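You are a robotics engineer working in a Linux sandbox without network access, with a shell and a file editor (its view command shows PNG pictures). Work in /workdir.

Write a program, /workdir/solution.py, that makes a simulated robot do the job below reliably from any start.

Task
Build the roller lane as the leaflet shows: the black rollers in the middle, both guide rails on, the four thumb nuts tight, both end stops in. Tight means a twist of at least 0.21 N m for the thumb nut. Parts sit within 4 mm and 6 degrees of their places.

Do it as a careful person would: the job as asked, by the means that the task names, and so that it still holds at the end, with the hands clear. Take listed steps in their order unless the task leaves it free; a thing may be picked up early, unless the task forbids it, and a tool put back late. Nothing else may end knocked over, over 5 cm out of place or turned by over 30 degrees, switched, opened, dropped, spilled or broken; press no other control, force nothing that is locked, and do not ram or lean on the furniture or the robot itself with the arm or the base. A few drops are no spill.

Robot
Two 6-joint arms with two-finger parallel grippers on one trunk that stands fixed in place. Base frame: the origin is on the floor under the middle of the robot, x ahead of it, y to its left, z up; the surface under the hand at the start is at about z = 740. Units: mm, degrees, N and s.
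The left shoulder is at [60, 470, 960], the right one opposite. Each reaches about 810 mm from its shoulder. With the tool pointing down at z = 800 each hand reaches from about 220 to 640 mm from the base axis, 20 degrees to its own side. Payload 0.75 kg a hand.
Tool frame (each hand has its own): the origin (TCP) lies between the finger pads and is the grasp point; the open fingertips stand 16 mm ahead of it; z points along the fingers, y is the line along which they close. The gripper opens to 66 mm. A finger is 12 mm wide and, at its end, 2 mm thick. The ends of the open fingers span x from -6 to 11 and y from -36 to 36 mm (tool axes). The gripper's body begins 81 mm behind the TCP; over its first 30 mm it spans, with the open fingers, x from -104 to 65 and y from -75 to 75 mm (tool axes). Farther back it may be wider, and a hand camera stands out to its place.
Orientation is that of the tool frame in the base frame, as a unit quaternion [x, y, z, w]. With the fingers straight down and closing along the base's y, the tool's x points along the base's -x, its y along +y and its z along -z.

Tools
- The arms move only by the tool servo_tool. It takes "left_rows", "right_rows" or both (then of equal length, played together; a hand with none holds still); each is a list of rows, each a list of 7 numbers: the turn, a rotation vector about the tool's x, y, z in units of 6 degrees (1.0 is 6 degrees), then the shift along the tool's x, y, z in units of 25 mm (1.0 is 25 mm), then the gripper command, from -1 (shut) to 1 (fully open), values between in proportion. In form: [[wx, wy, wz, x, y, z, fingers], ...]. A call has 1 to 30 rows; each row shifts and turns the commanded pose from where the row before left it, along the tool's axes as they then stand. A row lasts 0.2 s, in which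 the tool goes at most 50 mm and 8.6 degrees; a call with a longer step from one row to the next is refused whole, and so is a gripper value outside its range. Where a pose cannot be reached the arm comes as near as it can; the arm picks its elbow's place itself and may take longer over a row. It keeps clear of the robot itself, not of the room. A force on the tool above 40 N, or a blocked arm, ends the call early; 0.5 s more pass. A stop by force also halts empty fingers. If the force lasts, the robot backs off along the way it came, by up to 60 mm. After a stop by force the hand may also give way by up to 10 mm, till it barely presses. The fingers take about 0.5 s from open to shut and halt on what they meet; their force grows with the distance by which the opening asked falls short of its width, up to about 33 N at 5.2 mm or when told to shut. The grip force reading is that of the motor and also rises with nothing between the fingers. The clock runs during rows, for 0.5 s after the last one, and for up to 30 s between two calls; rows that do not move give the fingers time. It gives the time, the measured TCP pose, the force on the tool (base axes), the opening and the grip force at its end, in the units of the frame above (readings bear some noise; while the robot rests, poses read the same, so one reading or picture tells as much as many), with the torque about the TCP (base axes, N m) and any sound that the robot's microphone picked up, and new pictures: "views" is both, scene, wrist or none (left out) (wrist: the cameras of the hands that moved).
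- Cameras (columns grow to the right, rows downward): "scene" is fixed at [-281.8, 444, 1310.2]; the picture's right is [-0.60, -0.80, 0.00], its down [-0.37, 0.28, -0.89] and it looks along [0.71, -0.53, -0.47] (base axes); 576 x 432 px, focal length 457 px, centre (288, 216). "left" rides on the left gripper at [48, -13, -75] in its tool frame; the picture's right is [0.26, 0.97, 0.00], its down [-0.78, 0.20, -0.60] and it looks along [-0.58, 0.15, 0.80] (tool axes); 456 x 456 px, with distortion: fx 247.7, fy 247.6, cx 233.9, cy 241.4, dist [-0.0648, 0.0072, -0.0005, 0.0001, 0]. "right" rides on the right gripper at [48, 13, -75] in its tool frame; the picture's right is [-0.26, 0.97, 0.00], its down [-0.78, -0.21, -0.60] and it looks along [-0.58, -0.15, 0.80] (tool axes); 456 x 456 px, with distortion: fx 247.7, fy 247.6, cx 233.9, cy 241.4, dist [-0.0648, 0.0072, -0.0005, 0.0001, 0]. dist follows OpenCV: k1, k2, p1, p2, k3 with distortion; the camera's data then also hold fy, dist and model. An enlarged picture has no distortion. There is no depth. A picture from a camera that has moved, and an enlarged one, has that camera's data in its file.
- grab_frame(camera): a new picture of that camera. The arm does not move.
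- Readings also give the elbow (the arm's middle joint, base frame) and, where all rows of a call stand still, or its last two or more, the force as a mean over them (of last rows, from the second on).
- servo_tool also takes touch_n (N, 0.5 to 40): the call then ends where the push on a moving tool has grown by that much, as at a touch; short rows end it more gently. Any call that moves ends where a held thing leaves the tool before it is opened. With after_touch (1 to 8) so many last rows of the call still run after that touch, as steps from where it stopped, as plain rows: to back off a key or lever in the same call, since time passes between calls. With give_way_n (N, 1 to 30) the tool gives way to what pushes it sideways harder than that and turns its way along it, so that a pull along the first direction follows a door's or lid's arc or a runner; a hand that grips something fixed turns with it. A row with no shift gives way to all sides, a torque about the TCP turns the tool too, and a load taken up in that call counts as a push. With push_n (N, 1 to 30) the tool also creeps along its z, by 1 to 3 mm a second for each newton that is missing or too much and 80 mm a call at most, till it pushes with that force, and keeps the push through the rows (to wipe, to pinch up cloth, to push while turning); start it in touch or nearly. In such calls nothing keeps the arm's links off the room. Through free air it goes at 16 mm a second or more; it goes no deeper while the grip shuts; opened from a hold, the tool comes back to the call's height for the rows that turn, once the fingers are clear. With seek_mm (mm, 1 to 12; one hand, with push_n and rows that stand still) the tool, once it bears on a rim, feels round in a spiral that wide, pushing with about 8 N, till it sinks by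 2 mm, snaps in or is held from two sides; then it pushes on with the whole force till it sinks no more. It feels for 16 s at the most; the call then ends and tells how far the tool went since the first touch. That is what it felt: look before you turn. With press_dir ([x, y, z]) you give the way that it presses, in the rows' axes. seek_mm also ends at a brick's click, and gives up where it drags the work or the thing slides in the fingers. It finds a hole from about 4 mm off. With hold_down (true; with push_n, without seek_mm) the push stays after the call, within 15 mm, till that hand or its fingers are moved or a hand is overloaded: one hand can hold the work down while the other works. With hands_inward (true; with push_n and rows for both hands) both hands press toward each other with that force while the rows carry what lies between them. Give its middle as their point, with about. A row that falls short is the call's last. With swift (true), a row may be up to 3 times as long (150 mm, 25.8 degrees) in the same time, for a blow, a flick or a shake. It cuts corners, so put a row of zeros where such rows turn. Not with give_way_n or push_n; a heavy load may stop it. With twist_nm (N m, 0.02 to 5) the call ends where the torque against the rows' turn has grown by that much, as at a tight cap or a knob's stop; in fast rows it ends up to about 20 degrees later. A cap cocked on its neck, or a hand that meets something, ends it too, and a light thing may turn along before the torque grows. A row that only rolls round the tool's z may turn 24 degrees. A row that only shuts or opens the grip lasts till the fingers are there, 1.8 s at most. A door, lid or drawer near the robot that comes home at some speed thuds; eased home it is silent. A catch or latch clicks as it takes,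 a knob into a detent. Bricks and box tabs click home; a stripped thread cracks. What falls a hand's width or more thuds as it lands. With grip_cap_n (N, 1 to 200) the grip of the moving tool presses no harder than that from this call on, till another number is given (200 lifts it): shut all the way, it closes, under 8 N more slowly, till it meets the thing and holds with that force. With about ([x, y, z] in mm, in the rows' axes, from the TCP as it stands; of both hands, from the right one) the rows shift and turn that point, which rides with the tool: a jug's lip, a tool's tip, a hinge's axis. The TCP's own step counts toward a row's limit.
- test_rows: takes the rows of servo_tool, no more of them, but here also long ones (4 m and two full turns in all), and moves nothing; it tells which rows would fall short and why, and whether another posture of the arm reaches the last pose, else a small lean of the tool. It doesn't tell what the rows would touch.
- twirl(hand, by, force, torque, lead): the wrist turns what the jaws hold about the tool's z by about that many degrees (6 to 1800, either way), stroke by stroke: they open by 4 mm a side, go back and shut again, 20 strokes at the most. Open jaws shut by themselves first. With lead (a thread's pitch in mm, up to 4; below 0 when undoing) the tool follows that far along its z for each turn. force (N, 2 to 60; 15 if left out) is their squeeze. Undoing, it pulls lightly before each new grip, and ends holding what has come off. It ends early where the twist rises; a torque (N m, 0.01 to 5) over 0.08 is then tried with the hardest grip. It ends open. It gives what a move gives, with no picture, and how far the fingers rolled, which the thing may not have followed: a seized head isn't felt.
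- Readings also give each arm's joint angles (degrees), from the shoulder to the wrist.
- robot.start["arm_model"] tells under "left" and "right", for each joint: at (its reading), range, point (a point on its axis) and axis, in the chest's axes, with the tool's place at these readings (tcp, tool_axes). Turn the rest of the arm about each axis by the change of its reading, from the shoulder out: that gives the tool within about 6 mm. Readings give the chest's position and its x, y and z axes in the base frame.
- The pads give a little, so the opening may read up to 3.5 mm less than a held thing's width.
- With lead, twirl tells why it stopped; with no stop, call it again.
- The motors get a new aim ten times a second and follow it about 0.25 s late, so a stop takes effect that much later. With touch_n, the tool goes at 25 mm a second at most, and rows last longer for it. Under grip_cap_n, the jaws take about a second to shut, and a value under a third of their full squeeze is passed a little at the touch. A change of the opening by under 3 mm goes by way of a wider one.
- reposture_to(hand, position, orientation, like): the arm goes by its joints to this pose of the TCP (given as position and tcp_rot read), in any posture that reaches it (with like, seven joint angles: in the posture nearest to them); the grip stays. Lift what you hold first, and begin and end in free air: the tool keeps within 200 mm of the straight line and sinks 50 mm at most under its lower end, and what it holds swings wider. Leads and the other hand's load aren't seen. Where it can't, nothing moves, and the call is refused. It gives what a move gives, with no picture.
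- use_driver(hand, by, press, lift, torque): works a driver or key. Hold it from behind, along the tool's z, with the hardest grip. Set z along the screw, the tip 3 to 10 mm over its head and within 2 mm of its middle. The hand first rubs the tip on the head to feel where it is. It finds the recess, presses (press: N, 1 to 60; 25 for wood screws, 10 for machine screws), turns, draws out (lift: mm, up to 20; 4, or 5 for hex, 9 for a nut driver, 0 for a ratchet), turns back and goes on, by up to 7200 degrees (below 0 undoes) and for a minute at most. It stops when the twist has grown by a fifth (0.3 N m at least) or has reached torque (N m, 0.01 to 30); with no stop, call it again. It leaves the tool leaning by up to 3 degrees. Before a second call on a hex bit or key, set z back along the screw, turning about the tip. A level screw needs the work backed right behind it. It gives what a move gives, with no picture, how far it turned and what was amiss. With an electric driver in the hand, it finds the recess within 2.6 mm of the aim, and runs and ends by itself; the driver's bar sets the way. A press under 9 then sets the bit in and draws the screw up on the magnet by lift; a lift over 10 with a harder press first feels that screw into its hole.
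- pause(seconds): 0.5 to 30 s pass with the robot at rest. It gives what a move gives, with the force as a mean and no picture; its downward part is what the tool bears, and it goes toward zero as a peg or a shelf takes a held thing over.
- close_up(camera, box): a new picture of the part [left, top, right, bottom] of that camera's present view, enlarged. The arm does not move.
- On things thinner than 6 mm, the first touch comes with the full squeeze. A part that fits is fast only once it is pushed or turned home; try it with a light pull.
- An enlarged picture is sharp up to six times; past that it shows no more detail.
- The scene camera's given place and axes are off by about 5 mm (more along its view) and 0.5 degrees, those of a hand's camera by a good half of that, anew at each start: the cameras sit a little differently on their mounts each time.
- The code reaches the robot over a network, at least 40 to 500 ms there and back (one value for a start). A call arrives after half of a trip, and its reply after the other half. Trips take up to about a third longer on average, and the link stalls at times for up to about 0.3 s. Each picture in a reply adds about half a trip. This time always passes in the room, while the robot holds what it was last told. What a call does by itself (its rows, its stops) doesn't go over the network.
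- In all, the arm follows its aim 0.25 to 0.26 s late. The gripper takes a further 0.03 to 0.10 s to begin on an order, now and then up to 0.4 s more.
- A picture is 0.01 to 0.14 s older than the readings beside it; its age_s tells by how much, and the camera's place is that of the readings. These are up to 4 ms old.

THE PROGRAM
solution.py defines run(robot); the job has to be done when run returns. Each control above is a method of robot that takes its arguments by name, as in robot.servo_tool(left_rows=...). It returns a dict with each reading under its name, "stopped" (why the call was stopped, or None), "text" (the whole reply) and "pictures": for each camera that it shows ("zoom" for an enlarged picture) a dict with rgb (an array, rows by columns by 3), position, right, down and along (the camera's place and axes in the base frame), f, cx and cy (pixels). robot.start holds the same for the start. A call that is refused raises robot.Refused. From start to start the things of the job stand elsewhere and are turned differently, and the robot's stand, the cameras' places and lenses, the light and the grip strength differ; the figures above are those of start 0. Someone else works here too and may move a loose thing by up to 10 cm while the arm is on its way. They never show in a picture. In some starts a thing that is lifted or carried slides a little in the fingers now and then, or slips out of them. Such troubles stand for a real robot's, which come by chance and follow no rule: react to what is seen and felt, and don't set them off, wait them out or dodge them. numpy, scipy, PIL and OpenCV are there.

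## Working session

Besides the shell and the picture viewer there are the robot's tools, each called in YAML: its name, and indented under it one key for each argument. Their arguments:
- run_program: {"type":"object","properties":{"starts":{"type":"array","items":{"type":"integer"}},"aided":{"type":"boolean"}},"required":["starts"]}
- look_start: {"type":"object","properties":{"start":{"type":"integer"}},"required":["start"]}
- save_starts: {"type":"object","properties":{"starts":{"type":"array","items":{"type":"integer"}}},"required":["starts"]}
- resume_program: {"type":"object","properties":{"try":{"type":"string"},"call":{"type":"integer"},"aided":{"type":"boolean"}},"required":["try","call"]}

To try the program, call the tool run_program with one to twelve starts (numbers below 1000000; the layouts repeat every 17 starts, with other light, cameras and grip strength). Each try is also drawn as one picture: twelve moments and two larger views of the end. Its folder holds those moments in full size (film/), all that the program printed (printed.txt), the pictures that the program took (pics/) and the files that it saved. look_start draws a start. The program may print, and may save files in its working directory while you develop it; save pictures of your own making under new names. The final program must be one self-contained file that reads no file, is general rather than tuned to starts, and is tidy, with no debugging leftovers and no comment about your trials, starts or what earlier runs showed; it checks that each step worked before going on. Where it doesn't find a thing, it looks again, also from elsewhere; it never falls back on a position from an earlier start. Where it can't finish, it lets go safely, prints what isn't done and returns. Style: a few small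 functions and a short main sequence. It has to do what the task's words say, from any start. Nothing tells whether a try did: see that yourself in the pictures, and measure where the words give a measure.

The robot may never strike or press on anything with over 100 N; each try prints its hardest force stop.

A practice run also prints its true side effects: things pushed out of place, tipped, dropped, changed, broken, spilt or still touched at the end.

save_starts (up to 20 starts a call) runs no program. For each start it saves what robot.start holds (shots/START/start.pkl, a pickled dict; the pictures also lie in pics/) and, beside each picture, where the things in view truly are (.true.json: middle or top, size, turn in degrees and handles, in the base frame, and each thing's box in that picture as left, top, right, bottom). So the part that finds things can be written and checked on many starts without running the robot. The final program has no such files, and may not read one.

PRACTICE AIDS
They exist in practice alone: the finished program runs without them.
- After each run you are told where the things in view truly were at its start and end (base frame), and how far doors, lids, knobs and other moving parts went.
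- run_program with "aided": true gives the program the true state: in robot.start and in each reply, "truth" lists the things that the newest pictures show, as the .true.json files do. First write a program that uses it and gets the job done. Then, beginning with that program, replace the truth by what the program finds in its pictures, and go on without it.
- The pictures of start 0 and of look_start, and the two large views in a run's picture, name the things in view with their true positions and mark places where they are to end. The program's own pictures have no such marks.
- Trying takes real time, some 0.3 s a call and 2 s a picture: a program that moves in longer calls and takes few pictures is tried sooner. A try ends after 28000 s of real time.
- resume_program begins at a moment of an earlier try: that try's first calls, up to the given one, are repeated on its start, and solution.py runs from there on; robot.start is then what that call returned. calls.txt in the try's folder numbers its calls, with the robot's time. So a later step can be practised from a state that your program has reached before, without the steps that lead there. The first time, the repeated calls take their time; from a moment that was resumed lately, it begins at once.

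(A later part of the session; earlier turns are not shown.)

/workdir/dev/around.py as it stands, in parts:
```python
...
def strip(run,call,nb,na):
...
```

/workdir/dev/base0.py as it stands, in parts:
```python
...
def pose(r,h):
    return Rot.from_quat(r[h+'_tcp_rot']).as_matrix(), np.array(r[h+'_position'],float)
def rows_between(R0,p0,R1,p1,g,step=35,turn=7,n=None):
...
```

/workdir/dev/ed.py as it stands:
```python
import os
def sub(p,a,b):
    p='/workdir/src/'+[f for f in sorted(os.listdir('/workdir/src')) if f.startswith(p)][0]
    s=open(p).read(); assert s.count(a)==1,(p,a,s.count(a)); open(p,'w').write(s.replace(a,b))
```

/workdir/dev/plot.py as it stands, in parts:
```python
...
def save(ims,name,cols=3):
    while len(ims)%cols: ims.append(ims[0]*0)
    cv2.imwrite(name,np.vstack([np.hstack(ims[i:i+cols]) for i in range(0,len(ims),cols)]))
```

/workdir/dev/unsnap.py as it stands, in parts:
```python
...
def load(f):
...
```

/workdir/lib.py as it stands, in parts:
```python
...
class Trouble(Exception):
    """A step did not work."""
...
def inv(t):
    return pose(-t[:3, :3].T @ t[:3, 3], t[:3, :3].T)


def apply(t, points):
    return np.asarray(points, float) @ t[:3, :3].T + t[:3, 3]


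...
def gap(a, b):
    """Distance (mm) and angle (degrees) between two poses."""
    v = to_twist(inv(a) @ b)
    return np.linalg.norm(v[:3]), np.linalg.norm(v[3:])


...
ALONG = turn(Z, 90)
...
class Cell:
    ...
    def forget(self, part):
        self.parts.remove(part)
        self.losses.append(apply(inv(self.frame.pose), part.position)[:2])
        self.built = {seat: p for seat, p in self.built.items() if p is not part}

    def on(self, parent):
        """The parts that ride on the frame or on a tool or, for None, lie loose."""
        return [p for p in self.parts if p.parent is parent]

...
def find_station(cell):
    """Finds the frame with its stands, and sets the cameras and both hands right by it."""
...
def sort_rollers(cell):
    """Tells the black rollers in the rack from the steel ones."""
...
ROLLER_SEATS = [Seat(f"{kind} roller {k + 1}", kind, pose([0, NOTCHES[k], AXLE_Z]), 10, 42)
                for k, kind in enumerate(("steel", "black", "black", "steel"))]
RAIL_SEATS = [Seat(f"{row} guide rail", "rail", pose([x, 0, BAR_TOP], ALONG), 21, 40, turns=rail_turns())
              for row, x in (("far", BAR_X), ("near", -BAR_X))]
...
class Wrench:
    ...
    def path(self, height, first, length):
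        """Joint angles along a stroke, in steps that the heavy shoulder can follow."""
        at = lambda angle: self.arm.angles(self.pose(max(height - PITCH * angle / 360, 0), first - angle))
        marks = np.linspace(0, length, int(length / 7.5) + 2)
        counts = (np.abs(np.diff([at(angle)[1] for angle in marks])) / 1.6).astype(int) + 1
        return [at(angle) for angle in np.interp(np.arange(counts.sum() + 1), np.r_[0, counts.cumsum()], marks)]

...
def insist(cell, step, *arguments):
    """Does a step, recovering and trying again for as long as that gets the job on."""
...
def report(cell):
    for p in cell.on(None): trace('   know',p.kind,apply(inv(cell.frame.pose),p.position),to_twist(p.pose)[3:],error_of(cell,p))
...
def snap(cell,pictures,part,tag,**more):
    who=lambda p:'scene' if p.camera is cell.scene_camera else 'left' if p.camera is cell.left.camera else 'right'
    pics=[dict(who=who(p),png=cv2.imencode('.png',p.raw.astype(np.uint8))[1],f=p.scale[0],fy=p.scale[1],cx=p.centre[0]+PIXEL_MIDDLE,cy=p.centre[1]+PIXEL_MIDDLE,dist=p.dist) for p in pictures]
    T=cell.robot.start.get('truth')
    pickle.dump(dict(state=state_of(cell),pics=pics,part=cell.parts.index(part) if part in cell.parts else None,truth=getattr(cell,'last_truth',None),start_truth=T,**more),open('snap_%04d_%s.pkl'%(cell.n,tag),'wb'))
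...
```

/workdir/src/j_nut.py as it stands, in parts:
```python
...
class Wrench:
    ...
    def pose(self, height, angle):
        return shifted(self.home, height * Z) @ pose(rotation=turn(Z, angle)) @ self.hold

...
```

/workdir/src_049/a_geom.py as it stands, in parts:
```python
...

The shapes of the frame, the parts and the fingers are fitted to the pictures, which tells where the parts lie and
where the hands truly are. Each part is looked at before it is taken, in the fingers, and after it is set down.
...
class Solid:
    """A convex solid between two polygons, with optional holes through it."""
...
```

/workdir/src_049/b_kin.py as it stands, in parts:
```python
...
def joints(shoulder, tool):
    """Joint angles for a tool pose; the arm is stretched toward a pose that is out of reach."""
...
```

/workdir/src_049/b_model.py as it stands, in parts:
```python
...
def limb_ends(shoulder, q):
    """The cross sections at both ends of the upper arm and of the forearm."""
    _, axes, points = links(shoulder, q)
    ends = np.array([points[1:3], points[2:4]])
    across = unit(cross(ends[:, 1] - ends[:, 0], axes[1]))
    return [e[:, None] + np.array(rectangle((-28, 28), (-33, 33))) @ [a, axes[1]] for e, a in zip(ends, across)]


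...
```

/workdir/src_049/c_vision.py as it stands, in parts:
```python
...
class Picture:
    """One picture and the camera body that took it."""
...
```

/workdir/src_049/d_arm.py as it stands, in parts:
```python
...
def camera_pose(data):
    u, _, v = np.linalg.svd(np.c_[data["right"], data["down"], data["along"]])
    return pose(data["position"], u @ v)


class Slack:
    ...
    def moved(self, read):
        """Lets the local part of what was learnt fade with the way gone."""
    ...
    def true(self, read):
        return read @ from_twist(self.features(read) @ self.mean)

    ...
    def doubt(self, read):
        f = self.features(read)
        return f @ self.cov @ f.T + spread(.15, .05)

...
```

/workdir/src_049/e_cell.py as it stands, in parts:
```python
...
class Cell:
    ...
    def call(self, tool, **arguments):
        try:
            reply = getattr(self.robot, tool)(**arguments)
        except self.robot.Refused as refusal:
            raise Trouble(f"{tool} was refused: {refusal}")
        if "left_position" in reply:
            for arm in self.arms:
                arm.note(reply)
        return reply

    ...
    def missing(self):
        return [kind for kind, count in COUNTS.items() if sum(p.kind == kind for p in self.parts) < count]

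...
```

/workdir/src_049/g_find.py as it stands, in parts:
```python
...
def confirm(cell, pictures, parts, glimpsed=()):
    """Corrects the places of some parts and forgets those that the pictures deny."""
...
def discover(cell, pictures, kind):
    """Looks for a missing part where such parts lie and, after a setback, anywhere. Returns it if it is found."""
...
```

View /tmp/m.png

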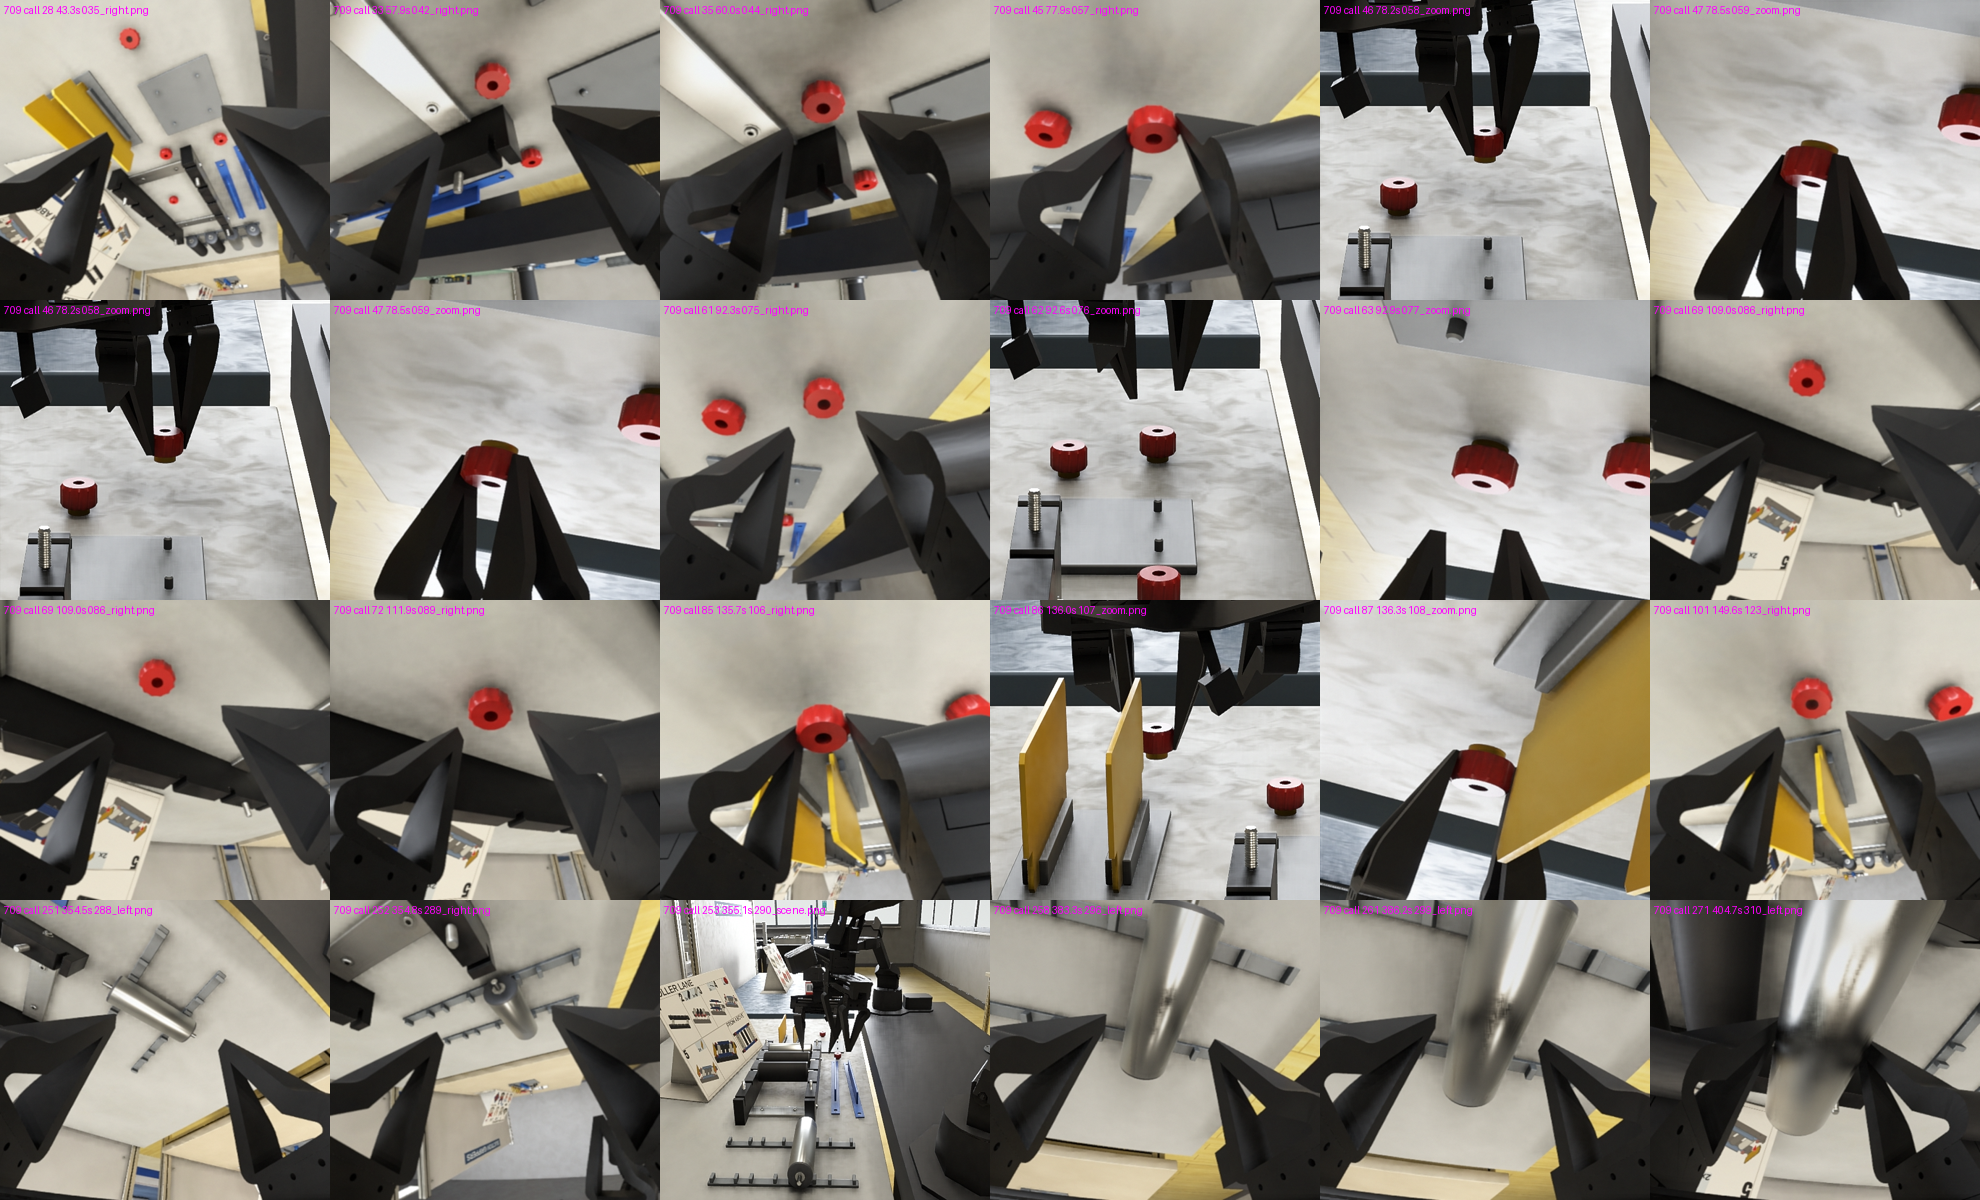

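```bash
cd /workdir; cat build.sh; python3 - <<'E'
import sys; sys.path.insert(0,'/workdir/dev')
from ed import sub
sub('h_','''    if best.arm is None:
        raise Trouble(f"no hand can bring''','''    if best.arm is None:
        report(cell); snap(cell, [], None, "noplan")  #dbg
        cell.forget(*cell.on(None))
        raise Trouble(f"no hand can bring''')
sub('i_','''    if best.arm is None:
        raise Trouble(f"there is no place''','''    if best.arm is None:
        cell.forget(*cell.on(None))
        raise Trouble(f"there is no place''')
sub('e_','''    def forget(self, part):
        self.parts.remove(part)
        self.losses.append(apply(inv(self.frame.pose), part.position)[:2])
        self.built = {seat: p for seat, p in self.built.items() if p is not part}
''','''    def forget(self, *parts):
        """Drops what is believed of some parts, so that they are looked for anew."""
        for part in parts:
            self.parts.remove(part)
            self.losses.append(apply(inv(self.frame.pose), part.position)[:2])
        self.built = {seat: p for seat, p in self.built.items() if p not in parts}
''')
E
cat > dev/x_rails.py <<'E'

def build(cell):
    find_station(cell)
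    sort_rollers(cell)
    insist(cell, survey)
    for seats in (ROLLER_SEATS, RAIL_SEATS):
        insist(cell, complete, seats); report(cell)
E
./build.sh dev/tools.py dev/x_rails.py; cp solution.py lib.py
```

```text
#!/bin/bash
# usage: build.sh [extra files] -> solution.py with debug lines;  build.sh final -> tidy solution.py
cd /workdir
if [ "$1" = final ]; then cat src/*.py | grep -v '#dbg' > solution.py; else cat src/*.py "$@" > solution.py; fi
python3 -m py_compile solution.py
```

run_program:
  starts: [709]

```text
start 709: the program ran to its end; ended at 515 s after 369 calls; force stops 0; side effects: none; picture: runs/050_start709/film.png
truly, at the start (base frame, mm): short steel roller middle [278.0, 335.0, 771.0], turned -180.0 degrees; short rubber roller middle [434.0, 335.0, 771.0], turned -180.0 degrees; short rubber roller middle [512.0, 335.0, 771.0], turned -180.0 degrees; short steel roller middle [356.0, 335.0, 771.0], turned -180.0 degrees; guide rail middle [236.0, 5.0, 758.0], turned -86.0 degrees; guide rail middle [298.0, 39.0, 758.0], turned -90.0 degrees; end stop middle [452.0, -340.0, 786.0], turned 0.0 degrees; end stop middle [508.0, -340.0, 786.0], turned 0.0 degrees; thumb nut middle [281.0, -201.0, 749.0], turned 89.0 degrees; thumb nut middle [461.0, -27.0, 749.0], turned -153.0 degrees; thumb nut middle [346.0, -435.0, 749.0], turned -132.0 degrees; thumb nut middle [398.0, -210.0, 749.0], turned 89.0 degrees; leaflet middle [716.0, -118.0, 873.0], turned -99.0 degrees
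truly, at the end (base frame, mm): short steel roller middle [445.0, -112.0, 794.0], turned -90.0 degrees; short rubber roller middle [445.0, -38.0, 794.0], turned -90.0 degrees; short rubber roller middle [445.0, 38.0, 794.0], turned -90.0 degrees; short steel roller middle [445.0, 112.0, 794.0], turned 90.0 degrees; guide rail middle [356.0, 0.0, 818.0], turned -90.0 degrees; guide rail middle [535.0, 1.0, 818.0], turned -90.0 degrees; end stop middle [452.0, -340.0, 786.0], turned 0.0 degrees; end stop middle [508.0, -340.0, 786.0], turned 0.0 degrees; thumb nut middle [281.0, -201.0, 749.0], turned 89.0 degrees; thumb nut middle [446.0, -467.0, 749.0], turned -106.0 degrees; thumb nut middle [346.0, -435.0, 749.0], turned -132.0 degrees; thumb nut middle [280.0, -468.0, 749.0], turned -122.0 degrees
Not done: far right thumb nut, near right thumb nut, far left thumb nut, near left thumb nut, left end stop, right end stop
```

```bash
cd /workdir; grep -E "^MOVE|TROUBLE|STOP|REACH|END|CRASH|denied|know|sight|candidate" runs/050_start709/trace.txt | cut -c1-200; python3 - <<'E'
from PIL import Image
import glob
fs=sorted(glob.glob('/workdir/runs/049_start709/film/*')); print(fs)
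ims=[Image.open(f).convert('RGB') for f in fs[:12]]; print(ims[0].size)
w,h=ims[0].size
m=Image.new('RGB',(6*330,2*400))
for k,i in enumerate(ims):
    m.paste(i.crop((int(w*.42),int(h*.40),int(w*.66),int(h*.79))).resize((330,400),Image.LANCZOS),(330*(k%6),400*(k//6)))
m.save('/tmp/m.png')
E
```

```text
   candidate rail -0.00 [291.83  27.11 739.82] 1.00 176 0.98
   candidate rail -0.20 [243.54 -69.87 752.17] 0.55 92 0.74
   candidate rail -0.00 [230.3   -5.91 740.9 ] 0.99 133 0.97
   candidate rail -0.20 [243.03 -63.33 752.41] 0.57 96 0.72
   candidate nut -0.00 [ 275.15 -211.61  738.8 ] 1.00 35 1.00
   candidate nut -0.20 [ 264.48 -220.99  754.06] 0.79 14 0.72
   candidate nut -0.20 [ 275.03 -209.2   758.87] 1.00 22 0.32
   candidate nut -0.00 [ 392.83 -221.2   739.88] 1.00 33 1.00
   candidate nut -0.20 [ 392.57 -234.1   753.28] 1.00 15 0.55
   candidate nut -0.20 [457.55 -34.91 759.39] 1.00 11 0.59
   candidate nut -0.00 [456.34 -36.64 739.24] 1.00 14 1.00
   candidate nut -0.20 [444.01 -47.3  752.45] 1.00 11 0.48
   candidate nut -0.20 [457.55 -34.91 759.39] 1.00 11 0.59
   candidate nut -0.00 [ 340.5  -447.24  738.98] 1.00 56 1.00
   candidate nut -0.20 [ 350.06 -441.38  753.38] 0.65 20 0.99
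   candidate nut -0.20 [ 340.69 -447.2   758.48] 1.00 48 0.37
   know rail [-147.28   38.97   -0.23] [ 0.04  0.3  90.15] 
   know rail [-208.85    6.01    1.2 ] [ 1.04  0.37 94.1 ] 
   know nut [-164.19 -199.74   -1.35] [ -0.02  -0.31 -59.94] 
   know nut [ -46.32 -209.15   -0.26] [-0.46  0.34  0.02] 
   know nut [ 16.57 -25.24  -0.98] [ 0.07 -0.12 -0.01] 
   know nut [ -98.48 -435.25   -1.27] [   1.97   -0.29 -174.09] 
MOVE right nut [ 392.81 -221.06  739.74] -> table [-165. -468.    0.] cost 0.34 grip -0.17 15.00 tilt 0.00 call 28
sight nut [ 0.15 -0.36 -0.4   0.38 -0.04 -0.23] [0.80 90] 
sight nut [ 0.12  0.06 -0.12  0.35  0.11  0.  ] [0.69 88] 
MOVE right nut [455.69 -37.15 739.02] -> table [   0. -468.    0.] cost 1.02 grip -0.17 15.00 tilt 0.00 call 64
sight nut [-0.93 -1.61 -0.26 -0.22  0.06 -0.22] [0.99 92] 
sight nut [-0.18 -0.24  0.52 -0.19  0.26 -0.21] [0.95 103] 
MOVE left steel [272.13 323.09 771.  ] -> steel roller 1 [   0.  -112.5   54.5] cost 1.34 grip 5.00 -15.00 tilt 40.00 call 104
sight steel [ 0.33 -0.01 -0.49 -0.07 -0.16  0.03] [0.79 171] 
sight steel [ 0.17 -0.    0.28 -0.08 -0.05 -0.06] [0.77 199] 
MOVE left black [428.13 323.09 771.  ] -> black roller 2 [  0.  -37.5  54.5] cost 0.53 grip 0.37 12.00 tilt 24.00 call 142
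sight black [ 0.11  0.04 -0.19 -0.01 -0.09 -0.  ] [0.98 130] 
sight black [ 0.52 -0.05  0.22 -0.06 -0.03  0.15] [0.98 164] 
MOVE left black [506.13 323.09 771.  ] -> black roller 3 [ 0.  37.5 54.5] cost 0.09 grip 0.37 12.00 tilt 0.00 call 184
sight black [ 0.4  -0.36  0.24 -0.01 -0.    0.08] [0.98 125] 
sight black [ 0.52  0.25 -0.17 -0.11 -0.22 -0.09] [1.00 157] 
MOVE left steel [350.13 323.09 771.  ] -> steel roller 4 [  0.  112.5  54.5] cost 0.00 grip 2.50 0.00 tilt 0.00 call 224
sight steel [ 0.13 -0.52 -0.58  0.07  0.19  0.07] [0.81 177] 
sight steel [ 0.21  0.25  0.58  0.03 -0.52  0.01] [0.72 170] 
   know rail [-147.28   38.97   -0.23] [ 0.04  0.3  90.15] 
   know rail [-208.85    6.01    1.2 ] [ 1.04  0.37 94.1 ] 
   know nut [-164.19 -199.74   -1.35] [ -0.02  -0.31 -59.94] 
   know nut [-165.11 -467.51   -0.57] [ -0.27   0.51 120.05] 
   know nut [   1.44 -467.6    -0.22] [-0.03  0.69 90.04] 
   know nut [ -98.48 -435.25   -1.27] [   1.97   -0.29 -174.09] 
MOVE right rail [291.84  27.06 739.77] -> far guide rail [90.  0. 60.] cost 0.92 grip -32.83 30.00 tilt 0.00 call 272
sight rail [ 0.71  0.48 -0.01 -0.04  0.27  0.01] [1.00 113] 
sight rail [ 0.54  0.06 -0.17 -0.07 -0.17  0.05] [1.00 114] 
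MOVE left rail [229.85  -6.93 740.72] -> near guide rail [-90.   0.  60.] cost 1.26 grip 2.50 0.00 tilt 0.00 call 313
sight rail [ 1.06 -0.45  0.17 -0.01 -0.68 -0.08] [1.00 154] 
sight rail [ 0.48  0.03 -0.21 -0.05  0.18 -0.09] [1.00 158] 
   know nut [-164.19 -199.74   -1.35] [ -0.02  -0.31 -59.94] 
   know nut [-165.11 -467.51   -0.57] [ -0.27   0.51 120.05] 
   know nut [   1.44 -467.6    -0.22] [-0.03  0.69 90.04] 
   know nut [ -98.48 -435.25   -1.27] [   1.97   -0.29 -174.09] 
END calls 369 cpu 42.67 MB 248
['/workdir/runs/049_start709/film/00_0s.png', '/workdir/runs/049_start709/film/01_18s.png', '/workdir/runs/049_start709/film/02_43s.png', '/workdir/runs/049_start709/film/03_78s.png', '/workdir/runs/049_start709/film/04_101s.png', '/workdir/runs/049_start709/film/05_128s.png', '/workdir/runs/049_start709/film/06_161s.png', '/workdir/runs/049_start709/film/07_206s.png', '/workdir/runs/049_start709/film/08_267s.png', '/workdir/runs/049_start709/film/09_354s.png', '/workdir/runs/049_start709/film/10_421s.png', '/workdir/runs/049_start709/film/11_534s.png']
(640, 400)
```

View /tmp/m.png

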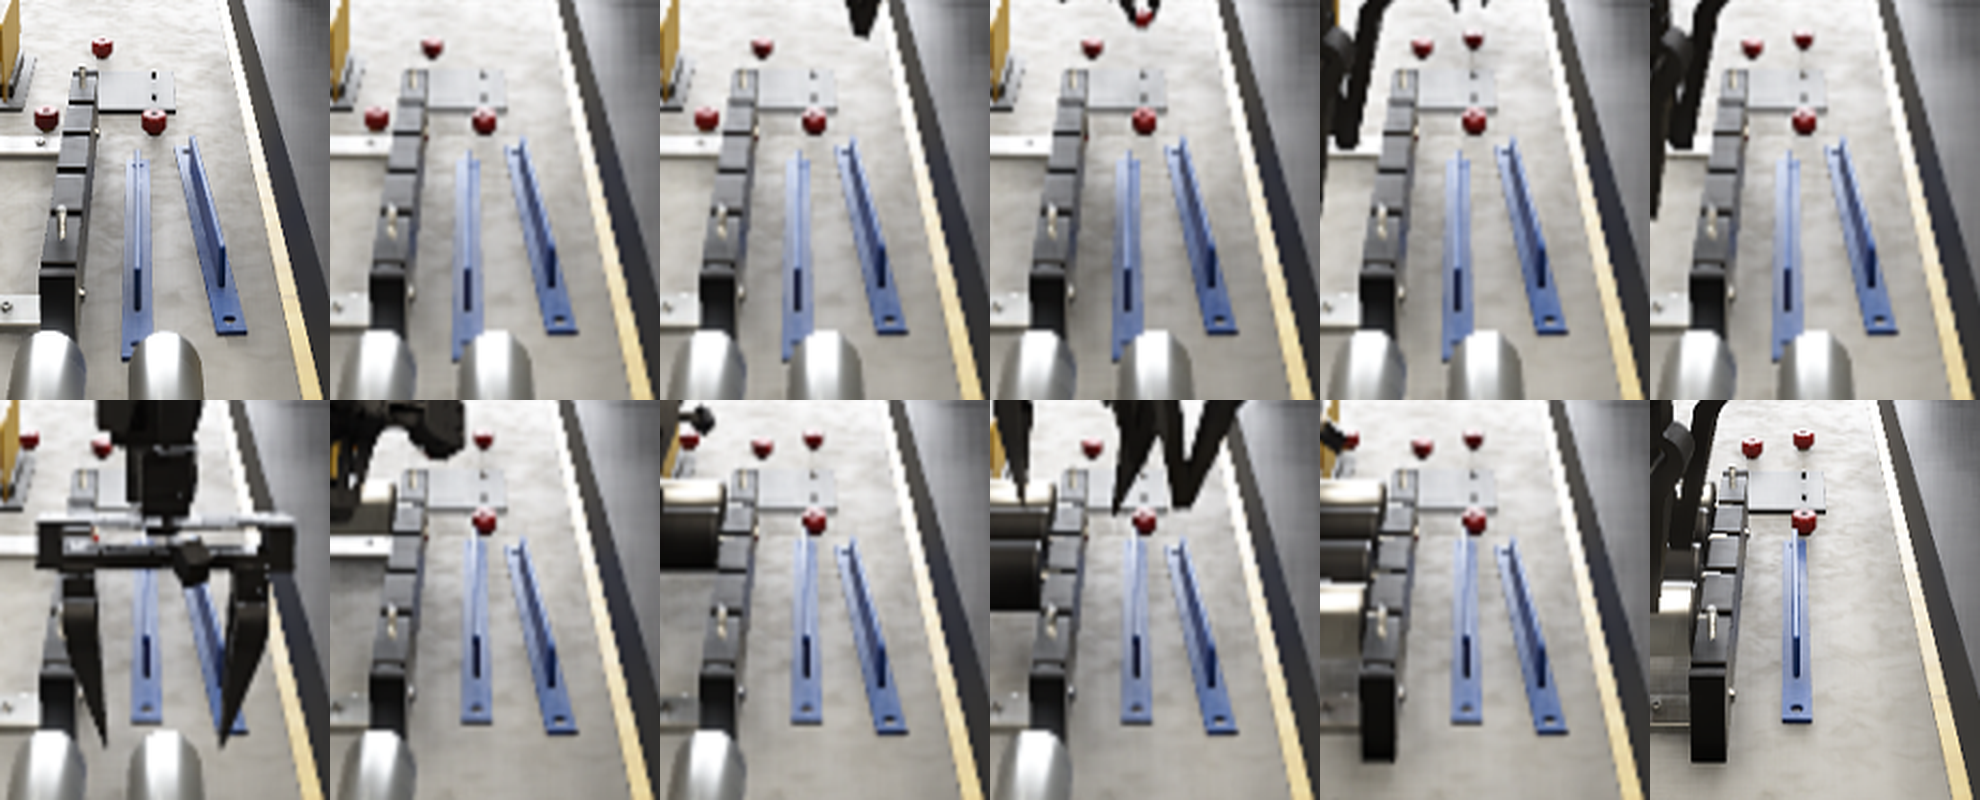

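```bash
cd /workdir; ls dev; grep -l "snap" dev/*.py; ls runs/050_start709 | grep snap | tr '\n' ' '; cat runs/049_start709/pics/290_scene.json runs/049_start709/pics/288_left.json 2>/dev/null
```

```text
D.json
an12.py
an18.py
an18b.py
an19.py
an19b.py
an19c.py
an9.py
an9b.py
an_drift.py
an_drift2.py
an_lag.py
an_lead.py
an_loc.py
an_st.py
an_tight.py
an_wr.py
around.py
base0.py
both.sh
cal1.py
cal2.py
draw.py
ed.py
fake.py
head0.py
lay.py
plot.py
pmodel.py
poses.pkl
resume.py
roll.txt
seq.py
seq2.py
snap_0000_confirm.pkl
snap_0000_locate.pkl
t_607.py
t_709.py
t_align.py
t_all.py
t_cmp.py
t_disc.py
t_drop.py
t_far.py
t_far2.py
t_ghost.py
t_loc.py
t_map.py
t_mc.py
t_nut.py
t_plan.py
t_roll.py
t_slid.py
t_stands.py
t_stat.py
t_station.py
t_wr.py
t_wr2.py
t_zoom.py
tools.py
trace.txt
two.sh
unsnap.py
v_a.py
v_b.py
v_c.py
v_drop.py
x_band.py
x_body.py
x_drift.py
x_droop.py
x_drop.py
x_err.py
x_far.py
x_force.py
x_nut.py
x_rail.py
x_rails.py
x_ramp.py
x_rock.py
x_roll.py
x_self.py
x_servo.py
x_tip.py
x_twist.py
x_wr.py
dev/an_lead.py
dev/an_wr.py
dev/base0.py
dev/head0.py
dev/resume.py
dev/t_all.py
dev/t_disc.py
dev/t_drop.py
dev/t_ghost.py
dev/t_loc.py
dev/t_map.py
dev/t_nut.py
dev/t_plan.py
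dev/t_slid.py
dev/t_zoom.py
dev/tools.py
dev/unsnap.py
dev/v_drop.py
dev/x_drop.py
snap_0028_confirm.pkl snap_0033_confirm.pkl snap_0035_confirm.pkl snap_0047_locate.pkl snap_0064_locate.pkl snap_0070_confirm.pkl snap_0072_confirm.pkl snap_0086_locate.pkl snap_0104_locate.pkl snap_0109_confirm.pkl snap_0112_confirm.pkl snap_0123_locate.pkl snap_0142_locate.pkl snap_0149_confirm.pkl snap_0152_confirm.pkl snap_0164_locate.pkl snap_0184_locate.pkl snap_0191_confirm.pkl snap_0194_confirm.pkl snap_0206_locate.pkl snap_0224_locate.pkl snap_0232_confirm.pkl snap_0235_confirm.pkl snap_0247_locate.pkl snap_0265_locate.pkl snap_0272_confirm.pkl snap_0277_confirm.pkl snap_0279_confirm.pkl snap_0291_locate.pkl snap_0313_locate.pkl snap_0318_confirm.pkl snap_0320_confirm.pkl snap_0333_locate.pkl snap_0358_locate.pkl snap_0365_confirm.pkl {"position": [294.0, 905.6, 1153.4], "right": [-0.9996, -0.0279, 0.0], "down": [-0.0091, 0.3279, -0.9447], "along": [0.0263, -0.9443, -0.328], "f": 544.5, "cx": 288.0, "cy": 216.0, "age_s": 0.057}{"position": [235.9, 291.0, 1043.1], "right": [-0.5695, 0.8219, -0.0143], "down": [0.5795, 0.4137, 0.7022], "along": [0.583, 0.3917, -0.7118], "f": 247.7, "cx": 233.9, "cy": 241.4, "fy": 247.6, "dist": [-0.0648, 0.0072, -0.0005, 0.0001, 0], "model": "radial", "age_s": 0.034}
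```

```bash
cd /workdir; cat dev/unsnap.py; cat dev/t_disc.py; sed -n 1,80p src/c_vision.py
```

```text
import sys,pickle,os; os.environ['OMP_NUM_THREADS']='1'; sys.path.insert(0,'/workdir')
import numpy as np,cv2,lib as S
S.trace=S.show=S.snap=lambda *a,**k:None
class Stub:
    start=pickle.load(open('/workdir/shots/0/start.pkl','rb'))
def kind_of(t):
    n=t['name']; return 'steel' if 'steel' in n else 'black' if 'rubber' in n else 'rail' if 'guide' in n else 'stop' if 'stop' in n else 'nut' if 'nut' in n else None
def origin(d):
    r1=min((t for t in d['start_truth'] if 'roller' in t['name']),key=lambda t:t['centre'][0])['centre']; return np.array([r1[0]+167,r1[1]-335,740.])
def junk_kind(f,d,l):
    T=[t for t in d['truth'] if kind_of(t)]; t=min(T,key=lambda t:np.linalg.norm(t['centre']-origin(d)-l[:3,3]))
    return kind_of(t) if np.linalg.norm(t['centre']-origin(d)-l[:3,3])<60 else 'nut'
def load(f):
    d=pickle.load(open(f,'rb')); st=d['state']; r=Stub(); r.start=dict(Stub.start,truth=d['start_truth']); cell=S.Cell(r); cell.last_truth=d['truth']
    cell.frame.local=st['frame']; cell.scene_camera.local,cell.scene_camera.cov=st['scene']
    par={'frame':cell.frame,'left':cell.left.tool,'right':cell.right.tool,None:None}
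    for k,l,p,c in st['parts']:
        if k=='junk': k=junk_kind(f,d,l)
        cell.parts.append(S.Body(S.SHAPES[k],l,par[p],c,k))
    for a in cell.arms:
        s=st['arms'][a.name]; a.tool.local,a.tool.cov,a.camera.local,a.opening,a.q,a.read=s['tool'],s['cov'],s['camera'],s['opening'],s['q'],s['read']
        a.slack.mean,a.slack.cov,a.slack.at=s['mean'],s['scov'],s['read']; a.held=None if s['held'] is None else cell.parts[s['held']]; a.target=a.aim=a.q; a.width=a.opening
        for side,fg in zip((-1,1),a.fingers): fg.local=S.pose([0,side*a.opening/2,0])
        a.limbs.solids=[S.Solid(*e,'hand',sharp=False) for e in S.limb_ends(a.shoulder,a.q)]
    cell.built={s:cell.parts[st['built'][s.name]] for s in S.SEATS if s.name in st['built']}
    cams={'scene':cell.scene_camera,'left':cell.left.camera,'right':cell.right.camera}
    pics=[S.Picture(dict(p,rgb=cv2.imdecode(p['png'],1)),cams[p['who']]) for p in d['pics']]
    return cell,pics,(None if d['part'] is None else cell.parts[d['part']]),d
from unsnap import *
import glob,time
def tr(*a):
    if a[0].strip() in('candidate','lengthwise'): print('   ',*[np.round(x,2) if not isinstance(x,(str,list)) else x for x in a[1:]])
if os.environ.get('V'): S.trace=tr
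for run in sys.argv[1:]:
    for f in sorted(glob.glob(f'/workdir/runs/{run}/snap_00[0-9][0-9]_confirm.pkl')):
        cell,pics,part,d=load(f)
        if len(pics)<2 or cell.built or not cell.on(None): continue
        for p in cell.on(None): cell.forget(p)
        t=time.time()
        for kind in cell.missing():
            while kind in cell.missing() and S.discover(cell,pics,kind): pass
        S.confirm(cell,pics,cell.on(None))
        print(f[14:],'%.0fs'%(time.time()-t),[(p.kind,round(p.pose[2,2],1),np.round(np.linalg.norm(S.error_of(cell,p)[1]),1)) for p in cell.on(None)])
        break


# ---------------------------------------------------------------- seeing

PIXEL_MIDDLE, EDGE_NOISE, SHAPE_NOISE = .5, 1.0, .35
# How far from the axis of a lens, in focal lengths, its model is trusted.
FIELD = 1.15
# Colours relative to the table top.
PAINTS = {"table": (1, 1, 1), "black": (.2, .2, .2), "hand": (.2, .2, .2), "cap": (.42, .42, .44),
          "grey": (.62, .62, .65), "steel": (.75, .75, .75), "mirror": (.7, .7, .7), "blue": (.25, .42, .85),
          "red": (.85, .2, .2), "yellow": (1.05, .82, .15), "brass": (.65, .48, .08), "bore": (.2, .03, .03)}
PAINT_NAMES = list(PAINTS)
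PAINT_RGB = np.array(list(PAINTS.values()), float)


def paint_ids(*names):
    return [PAINT_NAMES.index(n) for n in names]


def likeness(rgb):
    """How much white-balanced pixels look like each paint, from 0 to 1."""
    r, g, b = np.moveaxis(rgb, -1, 0)
    most, mean = np.maximum(rgb.max(-1), .12), rgb.mean(-1)
    ramp = lambda value, none, full: np.clip((value - none) / (full - none), 0, 1)
    like = {"blue": ramp((b - r) / most, .15, .35), "red": ramp((r - g - np.abs(g - b)) / most, .1, .25),
            "yellow": ramp(np.minimum(g - b, 2 * (g - .55 * r)) / most, .15, .35)}
    plain, dark = 1 - sum(like.values()).clip(0, 1), ramp(most, .7, .5)
    like.update(table=plain * ramp(mean, .3, .5), grey=plain * ramp(mean, 1.05, .9), cap=plain * ramp(mean, .85, .65),
                steel=np.ones_like(plain), mirror=np.ones_like(plain), brass=like["yellow"], black=dark, hand=dark,
                bore=np.maximum(dark, like["red"]))
    return np.stack([like[name] for name in PAINT_NAMES])


class Picture:
    """One picture and the camera body that took it."""

    def __init__(self, data, camera):
        self.camera, self.f = camera, data["f"]
        self.scale = np.array([data["f"], data.get("fy", data["f"])])
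        self.centre = np.array([data["cx"], data["cy"]]) - PIXEL_MIDDLE
        self.dist = np.array(data.get("dist", np.zeros(5)), float)
        self.size = np.array(data["rgb"].shape[1::-1])
        self.raw = data["rgb"].astype(np.float32)
        self.rgb = None

    def project(self, points):
        """Pixels and depths of points."""
        p = apply(inv(self.camera.pose), points)
        xy = np.clip(p[..., :2] / np.maximum(p[..., 2:], 1e-3), -1.6, 1.6)
        k1, k2, p1, p2, k3 = self.dist
        r2 = (xy ** 2).sum(-1, keepdims=True)
        xy = xy * (1 + r2 * (k1 + r2 * (k2 + r2 * k3)) + 2 * xy @ [[p2], [p1]]) + r2 * [p2, p1]
        return xy * self.scale + self.centre, p[..., 2]

    def rays(self, pixels):
        xy = (np.asarray(pixels, float).reshape(-1, 1, 2) - self.centre) / self.scale
        xy = cv2.undistortPoints(xy, np.eye(3), self.dist).reshape(-1, 2)
        return unit(np.c_[xy, np.ones(len(xy))]) @ self.camera.pose[:3, :3].T

    def inside(self, pixels, margin=0):
        return ((pixels > margin) & (pixels < self.size - 1 - margin)).all(-1)

    def sample(self, pixels, image=None):
        pixels = np.asarray(pixels, np.float32)
        image = self.rgb if image is None else image
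        return cv2.remap(image, pixels[..., 0], pixels[..., 1], cv2.INTER_LINEAR, borderMode=cv2.BORDER_REPLICATE)

    def balance(self, bodies):
        """Scales the colours so that the table top is white."""
        grid = np.mgrid[4:self.size[0]:12, 4:self.size[1]:12].reshape(2, -1).T
        seen = self.raw[grid[:, 1], grid[:, 0]]
        paint = cast(bodies, self.camera.position, self.rays(grid))[1]
        plain = (np.ptp(seen, axis=1) < .3 * seen.max(1)) & (seen.max(1) > 70)
        table = plain & (paint == 0)
        chosen = seen[table if table.sum() > 30 else plain if plain.sum() > 30 else ...]
        self.rgb = self.raw / np.maximum(np.median(chosen, axis=0), 40)

    def expect(self, bodies):
        """Notes what the known things hide, and which colours they do not account for."""
        bodies = [b for b in bodies if b is not self.camera.parent]
```

```bash
cd /workdir/dev; cat > t_709b.py <<'E'
from unsnap import *
import json,time
from PIL import Image
def tr(*a):
    if a[0].strip() in('candidate','lengthwise','denied'): print('   ',*[np.round(x,2) if not isinstance(x,(str,list)) else x for x in a])
S.trace=tr
def setup():
    cell,pics,part,d=load('/workdir/runs/050_start709/snap_0235_confirm.pkl')
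    st=pickle.load(open('/workdir/runs/050_start709/start.pkl','rb'))
    pics=[]
    for n,who in (('288_left',cell.left),('289_right',cell.right),('290_scene',None)):
        j=json.load(open(f'/workdir/runs/049_start709/pics/{n}.json')); j['rgb']=np.array(Image.open(f'/workdir/runs/049_start709/pics/{n}.png').convert('RGB'))
        if who:
            r0=S.pose(st[who.name+'_position'],S.Rotation.from_quat(st[who.name+'_tcp_rot']).as_matrix())
            who.read=S.camera_pose(j)@S.inv(S.inv(r0)@S.camera_pose(st['pictures'][who.name]))
            who.slack.moved(who.read); who.tool.local,who.tool.cov=who.slack.true(who.read),who.slack.doubt(who.read)
            who.q=S.joints(who.shoulder,who.read); who.limbs.solids=[S.Solid(*e,'hand',sharp=False) for e in S.limb_ends(who.shoulder,who.q)]
        pics.append(S.Picture(j,who.camera if who else cell.scene_camera))
    cell.forget(part); cell.setbacks=1
    return cell,pics
for seed in range(2):
    cell,pics=setup(); cell.dice=np.random.default_rng(seed)
    rep=lambda:[print('know',p.kind,np.round(S.apply(S.inv(cell.frame.pose),p.position)+[445,0,0],1),np.round(S.Rotation.from_matrix(p.pose[:3,:3]).as_euler('xyz',True))) for p in cell.on(None) if p.kind!='nut']
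    S.confirm(cell,pics,cell.on(None)); rep()
    for kind in cell.missing():
        while kind in cell.missing() and S.discover(cell,pics,kind): pass
    S.confirm(cell,pics,cell.on(None)); rep(); print(cell.missing())
E
time python3 t_709b.py
```

```text
    denied rail [288.23  26.92 739.77] 0.1 104
know rail [236.9   6.5   1. ] [ 1. -0. 94.]
       candidate rail -0.0 [284.6  -21.44 740.07] 0.57 53 0.16
       candidate rail -0.2 [284.51 -21.14 738.68] 0.57 54 0.2
       candidate rail -0.2 [284.54 -21.06 739.05] 0.56 54 0.16
       candidate rail -0.2 [284.54 -21.27 738.57] 0.53 53 0.23
       candidate rail -0.2 [284.61 -20.87 740.27] 0.55 53 0.18
       candidate rail -0.2 [284.69 -20.9  740.6 ] 0.57 54 0.19
       candidate rail -0.2 [284.66 -20.75 740.8 ] 0.58 52 0.12
       lengthwise [('steel', np.int64(-12))]
       candidate steel 0.5 [426.81  97.6  793.41] 0.14 126 0.91
       lengthwise [('steel', np.int64(-12))]
       candidate steel 0.5 [426.81  97.6  793.41] 0.14 126 0.91
       lengthwise [('steel', np.int64(24))]
       candidate steel 0.5 [268.36 347.32 770.62] 0.14 221 0.49
       candidate steel 0.5 [352.14 323.76 771.09] 0.82 221 0.99
       candidate steel 0.5 [426.46 325.51 771.63] 0.19 183 0.58
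       candidate steel 0.5 [502.28 324.59 771.61] 0.13 167 0.54
       candidate steel -0.0 [408.72 157.38 766.22] 0.25 195 0.98
know rail [236.7   6.5   1. ] [ 1. -0. 94.]
know rail [290.4  -9.4   0.1] [  0.   0. -90.]
know steel [358.1 335.7  31. ] [-0.  0. 90.]
[]
    denied rail [288.23  26.92 739.77] 0.1 104
know rail [236.9   6.5   1. ] [ 1. -0. 94.]
       candidate rail -0.0 [284.6  -21.44 740.07] 0.57 53 0.16
       candidate rail -0.2 [284.62 -20.6  741.7 ] 0.55 53 0.1
       candidate rail -0.2 [284.52 -21.23 738.8 ] 0.54 54 0.23
       candidate rail -0.2 [285.3  -17.39 749.15] 0.45 53 0.28
       candidate rail -0.2 [284.49 -20.89 739.95] 0.54 52 0.14
       candidate rail -0.2 [284.5  -21.04 739.36] 0.57 54 0.11
       candidate rail -0.2 [284.52 -21.16 738.92] 0.57 54 0.13
       lengthwise [('steel', np.int64(-12))]
       candidate steel 0.5 [426.81  97.6  793.41] 0.14 126 0.91
       lengthwise [('steel', np.int64(-12))]
       candidate steel 0.5 [426.81  97.6  793.41] 0.14 126 0.91
       lengthwise [('steel', np.int64(24))]
       candidate steel 0.5 [268.36 347.32 770.62] 0.14 221 0.49
       candidate steel 0.5 [352.14 323.76 771.09] 0.82 221 0.99
       candidate steel 0.5 [426.46 325.51 771.63] 0.19 183 0.58
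       candidate steel 0.5 [502.28 324.59 771.61] 0.13 167 0.54
       candidate steel -0.0 [408.72 157.38 766.22] 0.25 195 0.98
know rail [236.7   6.5   1. ] [ 1. -0. 94.]
know rail [290.4  -9.4   0.1] [  0.   0. -90.]
know steel [358.1 335.7  31. ] [-0.  0. 90.]
[]
real	0m35.673s
user	0m33.000s
sys	0m2.414s
```

```bash
cd /workdir; cp src_049/*.py src/; python3 - <<'E'
import sys; sys.path.insert(0,'/workdir/dev')
from ed import sub
sub('h_','''    if best.arm is None:
        raise Trouble(f"no hand can bring''','''    if best.arm is None:
        report(cell); snap(cell, [], None, "noplan")  #dbg
        distrust(cell, parts[-1])
        raise Trouble(f"no hand can bring''')
sub('h_','''def plan(cell, seat, first=()):''','''def distrust(cell, part):
    """Forgets the loose parts at and round one for which no move is found, so that they are looked at anew."""
    away = lambda other: gap(other.pose, part.pose)[0]
    for other in sorted(cell.on(None), key=away, reverse=True):
        if away(other) < 120 * (1 + cell.setbacks):
            cell.forget(other)


def plan(cell, seat, first=()):''')
sub('i_','''    if best.arm is None:
        raise Trouble(f"there is no place''','''    if best.arm is None:
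        distrust(cell, part)
        raise Trouble(f"there is no place''')
E
cat > dev/x_rails.py <<'E'

def build(cell):
    find_station(cell)
    sort_rollers(cell)
    insist(cell, survey)
    insist(cell, fill, RAIL_SEATS[0])
    rail = next(p for p in cell.on(None) if p.kind == "rail")
    rail.local = cell.frame.pose @ pose([-116, apply(inv(cell.frame.pose), rail.position)[1] + 60, 0], ALONG)
    insist(cell, complete, RAIL_SEATS); report(cell)
E
./build.sh dev/tools.py dev/x_rails.py; cp solution.py lib.py; diff -r src src_049; for s in 701 702 703 706; do echo $s; grep -n reposture runs/049_start$s/calls.txt | awk -F: '{if($1==p+1) print "  stop at",p-1; p=$1}'; done
```

```text
diff -r src/h_hand.py src_049/h_hand.py
242,249d241
< def distrust(cell, part):
<     """Forgets the loose parts at and round one for which no move is found, so that they are looked at anew."""
<     away = lambda other: gap(other.pose, part.pose)[0]
<     for other in sorted(cell.on(None), key=away, reverse=True):
<         if away(other) < 120 * (1 + cell.setbacks):
<             cell.forget(other)
< 
< 
267,268d258
<         report(cell); snap(cell, [], None, "noplan")  #dbg
<         distrust(cell, parts[-1])
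diff -r src/i_carry.py src_049/i_carry.py
223d222
<         distrust(cell, part)
701
  stop at -1
  stop at 299
702
  stop at -1
  stop at 958
703
  stop at -1
  stop at 655
706
  stop at -1
```

run_program:
  starts: [709,703]

```text
start 709: the program ran to its end; ended at 274 s after 150 calls; force stops 0; side effects: none; picture: runs/051_start709/film.png
truly, at the start (base frame, mm): short steel roller middle [278.0, 335.0, 771.0], turned -180.0 degrees; short rubber roller middle [434.0, 335.0, 771.0], turned -180.0 degrees; short rubber roller middle [512.0, 335.0, 771.0], turned -180.0 degrees; short steel roller middle [356.0, 335.0, 771.0], turned -180.0 degrees; guide rail middle [236.0, 5.0, 758.0], turned -86.0 degrees; guide rail middle [298.0, 39.0, 758.0], turned -90.0 degrees; end stop middle [452.0, -340.0, 786.0], turned 0.0 degrees; end stop middle [508.0, -340.0, 786.0], turned 0.0 degrees; thumb nut middle [281.0, -201.0, 749.0], turned 89.0 degrees; thumb nut middle [461.0, -27.0, 749.0], turned -153.0 degrees; thumb nut middle [346.0, -435.0, 749.0], turned -132.0 degrees; thumb nut middle [398.0, -210.0, 749.0], turned 89.0 degrees; leaflet middle [716.0, -118.0, 873.0], turned -99.0 degrees
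truly, at the end (base frame, mm): short steel roller middle [278.0, 335.0, 771.0], turned 180.0 degrees; short rubber roller middle [434.0, 335.0, 771.0], turned -180.0 degrees; short rubber roller middle [512.0, 335.0, 771.0], turned -180.0 degrees; short steel roller middle [356.0, 335.0, 771.0], turned -180.0 degrees; guide rail middle [355.0, 0.0, 818.0], turned 90.0 degrees; guide rail middle [535.0, -1.0, 818.0], turned -90.0 degrees; end stop middle [452.0, -340.0, 786.0], turned 0.0 degrees; end stop middle [508.0, -340.0, 786.0], turned 0.0 degrees; thumb nut middle [281.0, -201.0, 749.0], turned 89.0 degrees; thumb nut middle [461.0, -27.0, 749.0], turned -153.0 degrees; thumb nut middle [346.0, -435.0, 749.0], turned -132.0 degrees; thumb nut middle [398.0, -210.0, 749.0], turned 89.0 degrees
Trying again: no hand can bring a part to the place of the near guide rail
Trying again: things are not where they were
Not done: steel roller 1, black roller 2, black roller 3, steel roller 4, far right thumb nut, near right thumb nut, far left thumb nut, near left thumb nut, left end stop, right end stop

start 703: the program ran to its end; ended at 205 s after 143 calls; force stops 0; side effects: none; picture: runs/051_start703/film.png
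truly, at the start (base frame, mm): short steel roller middle [328.0, 385.0, 771.0], turned -180.0 degrees; short rubber roller middle [484.0, 385.0, 771.0], turned -180.0 degrees; short rubber roller middle [562.0, 385.0, 771.0], turned -180.0 degrees; short steel roller middle [406.0, 385.0, 771.0], turned -180.0 degrees; guide rail middle [284.0, 92.0, 758.0], turned 97.0 degrees; guide rail middle [350.0, 75.0, 758.0], turned -91.0 degrees; end stop middle [502.0, -290.0, 786.0], turned 0.0 degrees; end stop middle [558.0, -290.0, 786.0], turned 0.0 degrees; thumb nut middle [296.0, -297.0, 750.0], turned 84.0 degrees; thumb nut middle [321.0, -148.0, 749.0], turned 40.0 degrees; thumb nut middle [273.0, -223.0, 749.0], turned 177.0 degrees; thumb nut middle [379.0, -387.0, 749.0], turned -133.0 degrees
truly, at the end (base frame, mm): short steel roller middle [328.0, 385.0, 771.0], turned -180.0 degrees; short rubber roller middle [484.0, 385.0, 771.0], turned -180.0 degrees; short rubber roller middle [562.0, 385.0, 771.0], turned -180.0 degrees; short steel roller middle [406.0, 385.0, 771.0], turned -180.0 degrees; guide rail middle [585.0, 50.0, 818.0], turned -90.0 degrees; guide rail middle [405.0, 49.0, 818.0], turned -90.0 degrees; end stop middle [502.0, -290.0, 786.0], turned 0.0 degrees; end stop middle [558.0, -290.0, 786.0], turned 0.0 degrees; thumb nut middle [296.0, -297.0, 750.0], turned 84.0 degrees; thumb nut middle [321.0, -148.0, 749.0], turned 40.0 degrees; thumb nut middle [273.0, -223.0, 749.0], turned 177.0 degrees; thumb nut middle [379.0, -387.0, 749.0], turned -133.0 degrees
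Trying again: no hand can bring a part to the place of the near guide rail
Not done: steel roller 1, black roller 2, black roller 3, steel roller 4, far right thumb nut, near right thumb nut, far left thumb nut, near left thumb nut, left end stop, right end stop
```

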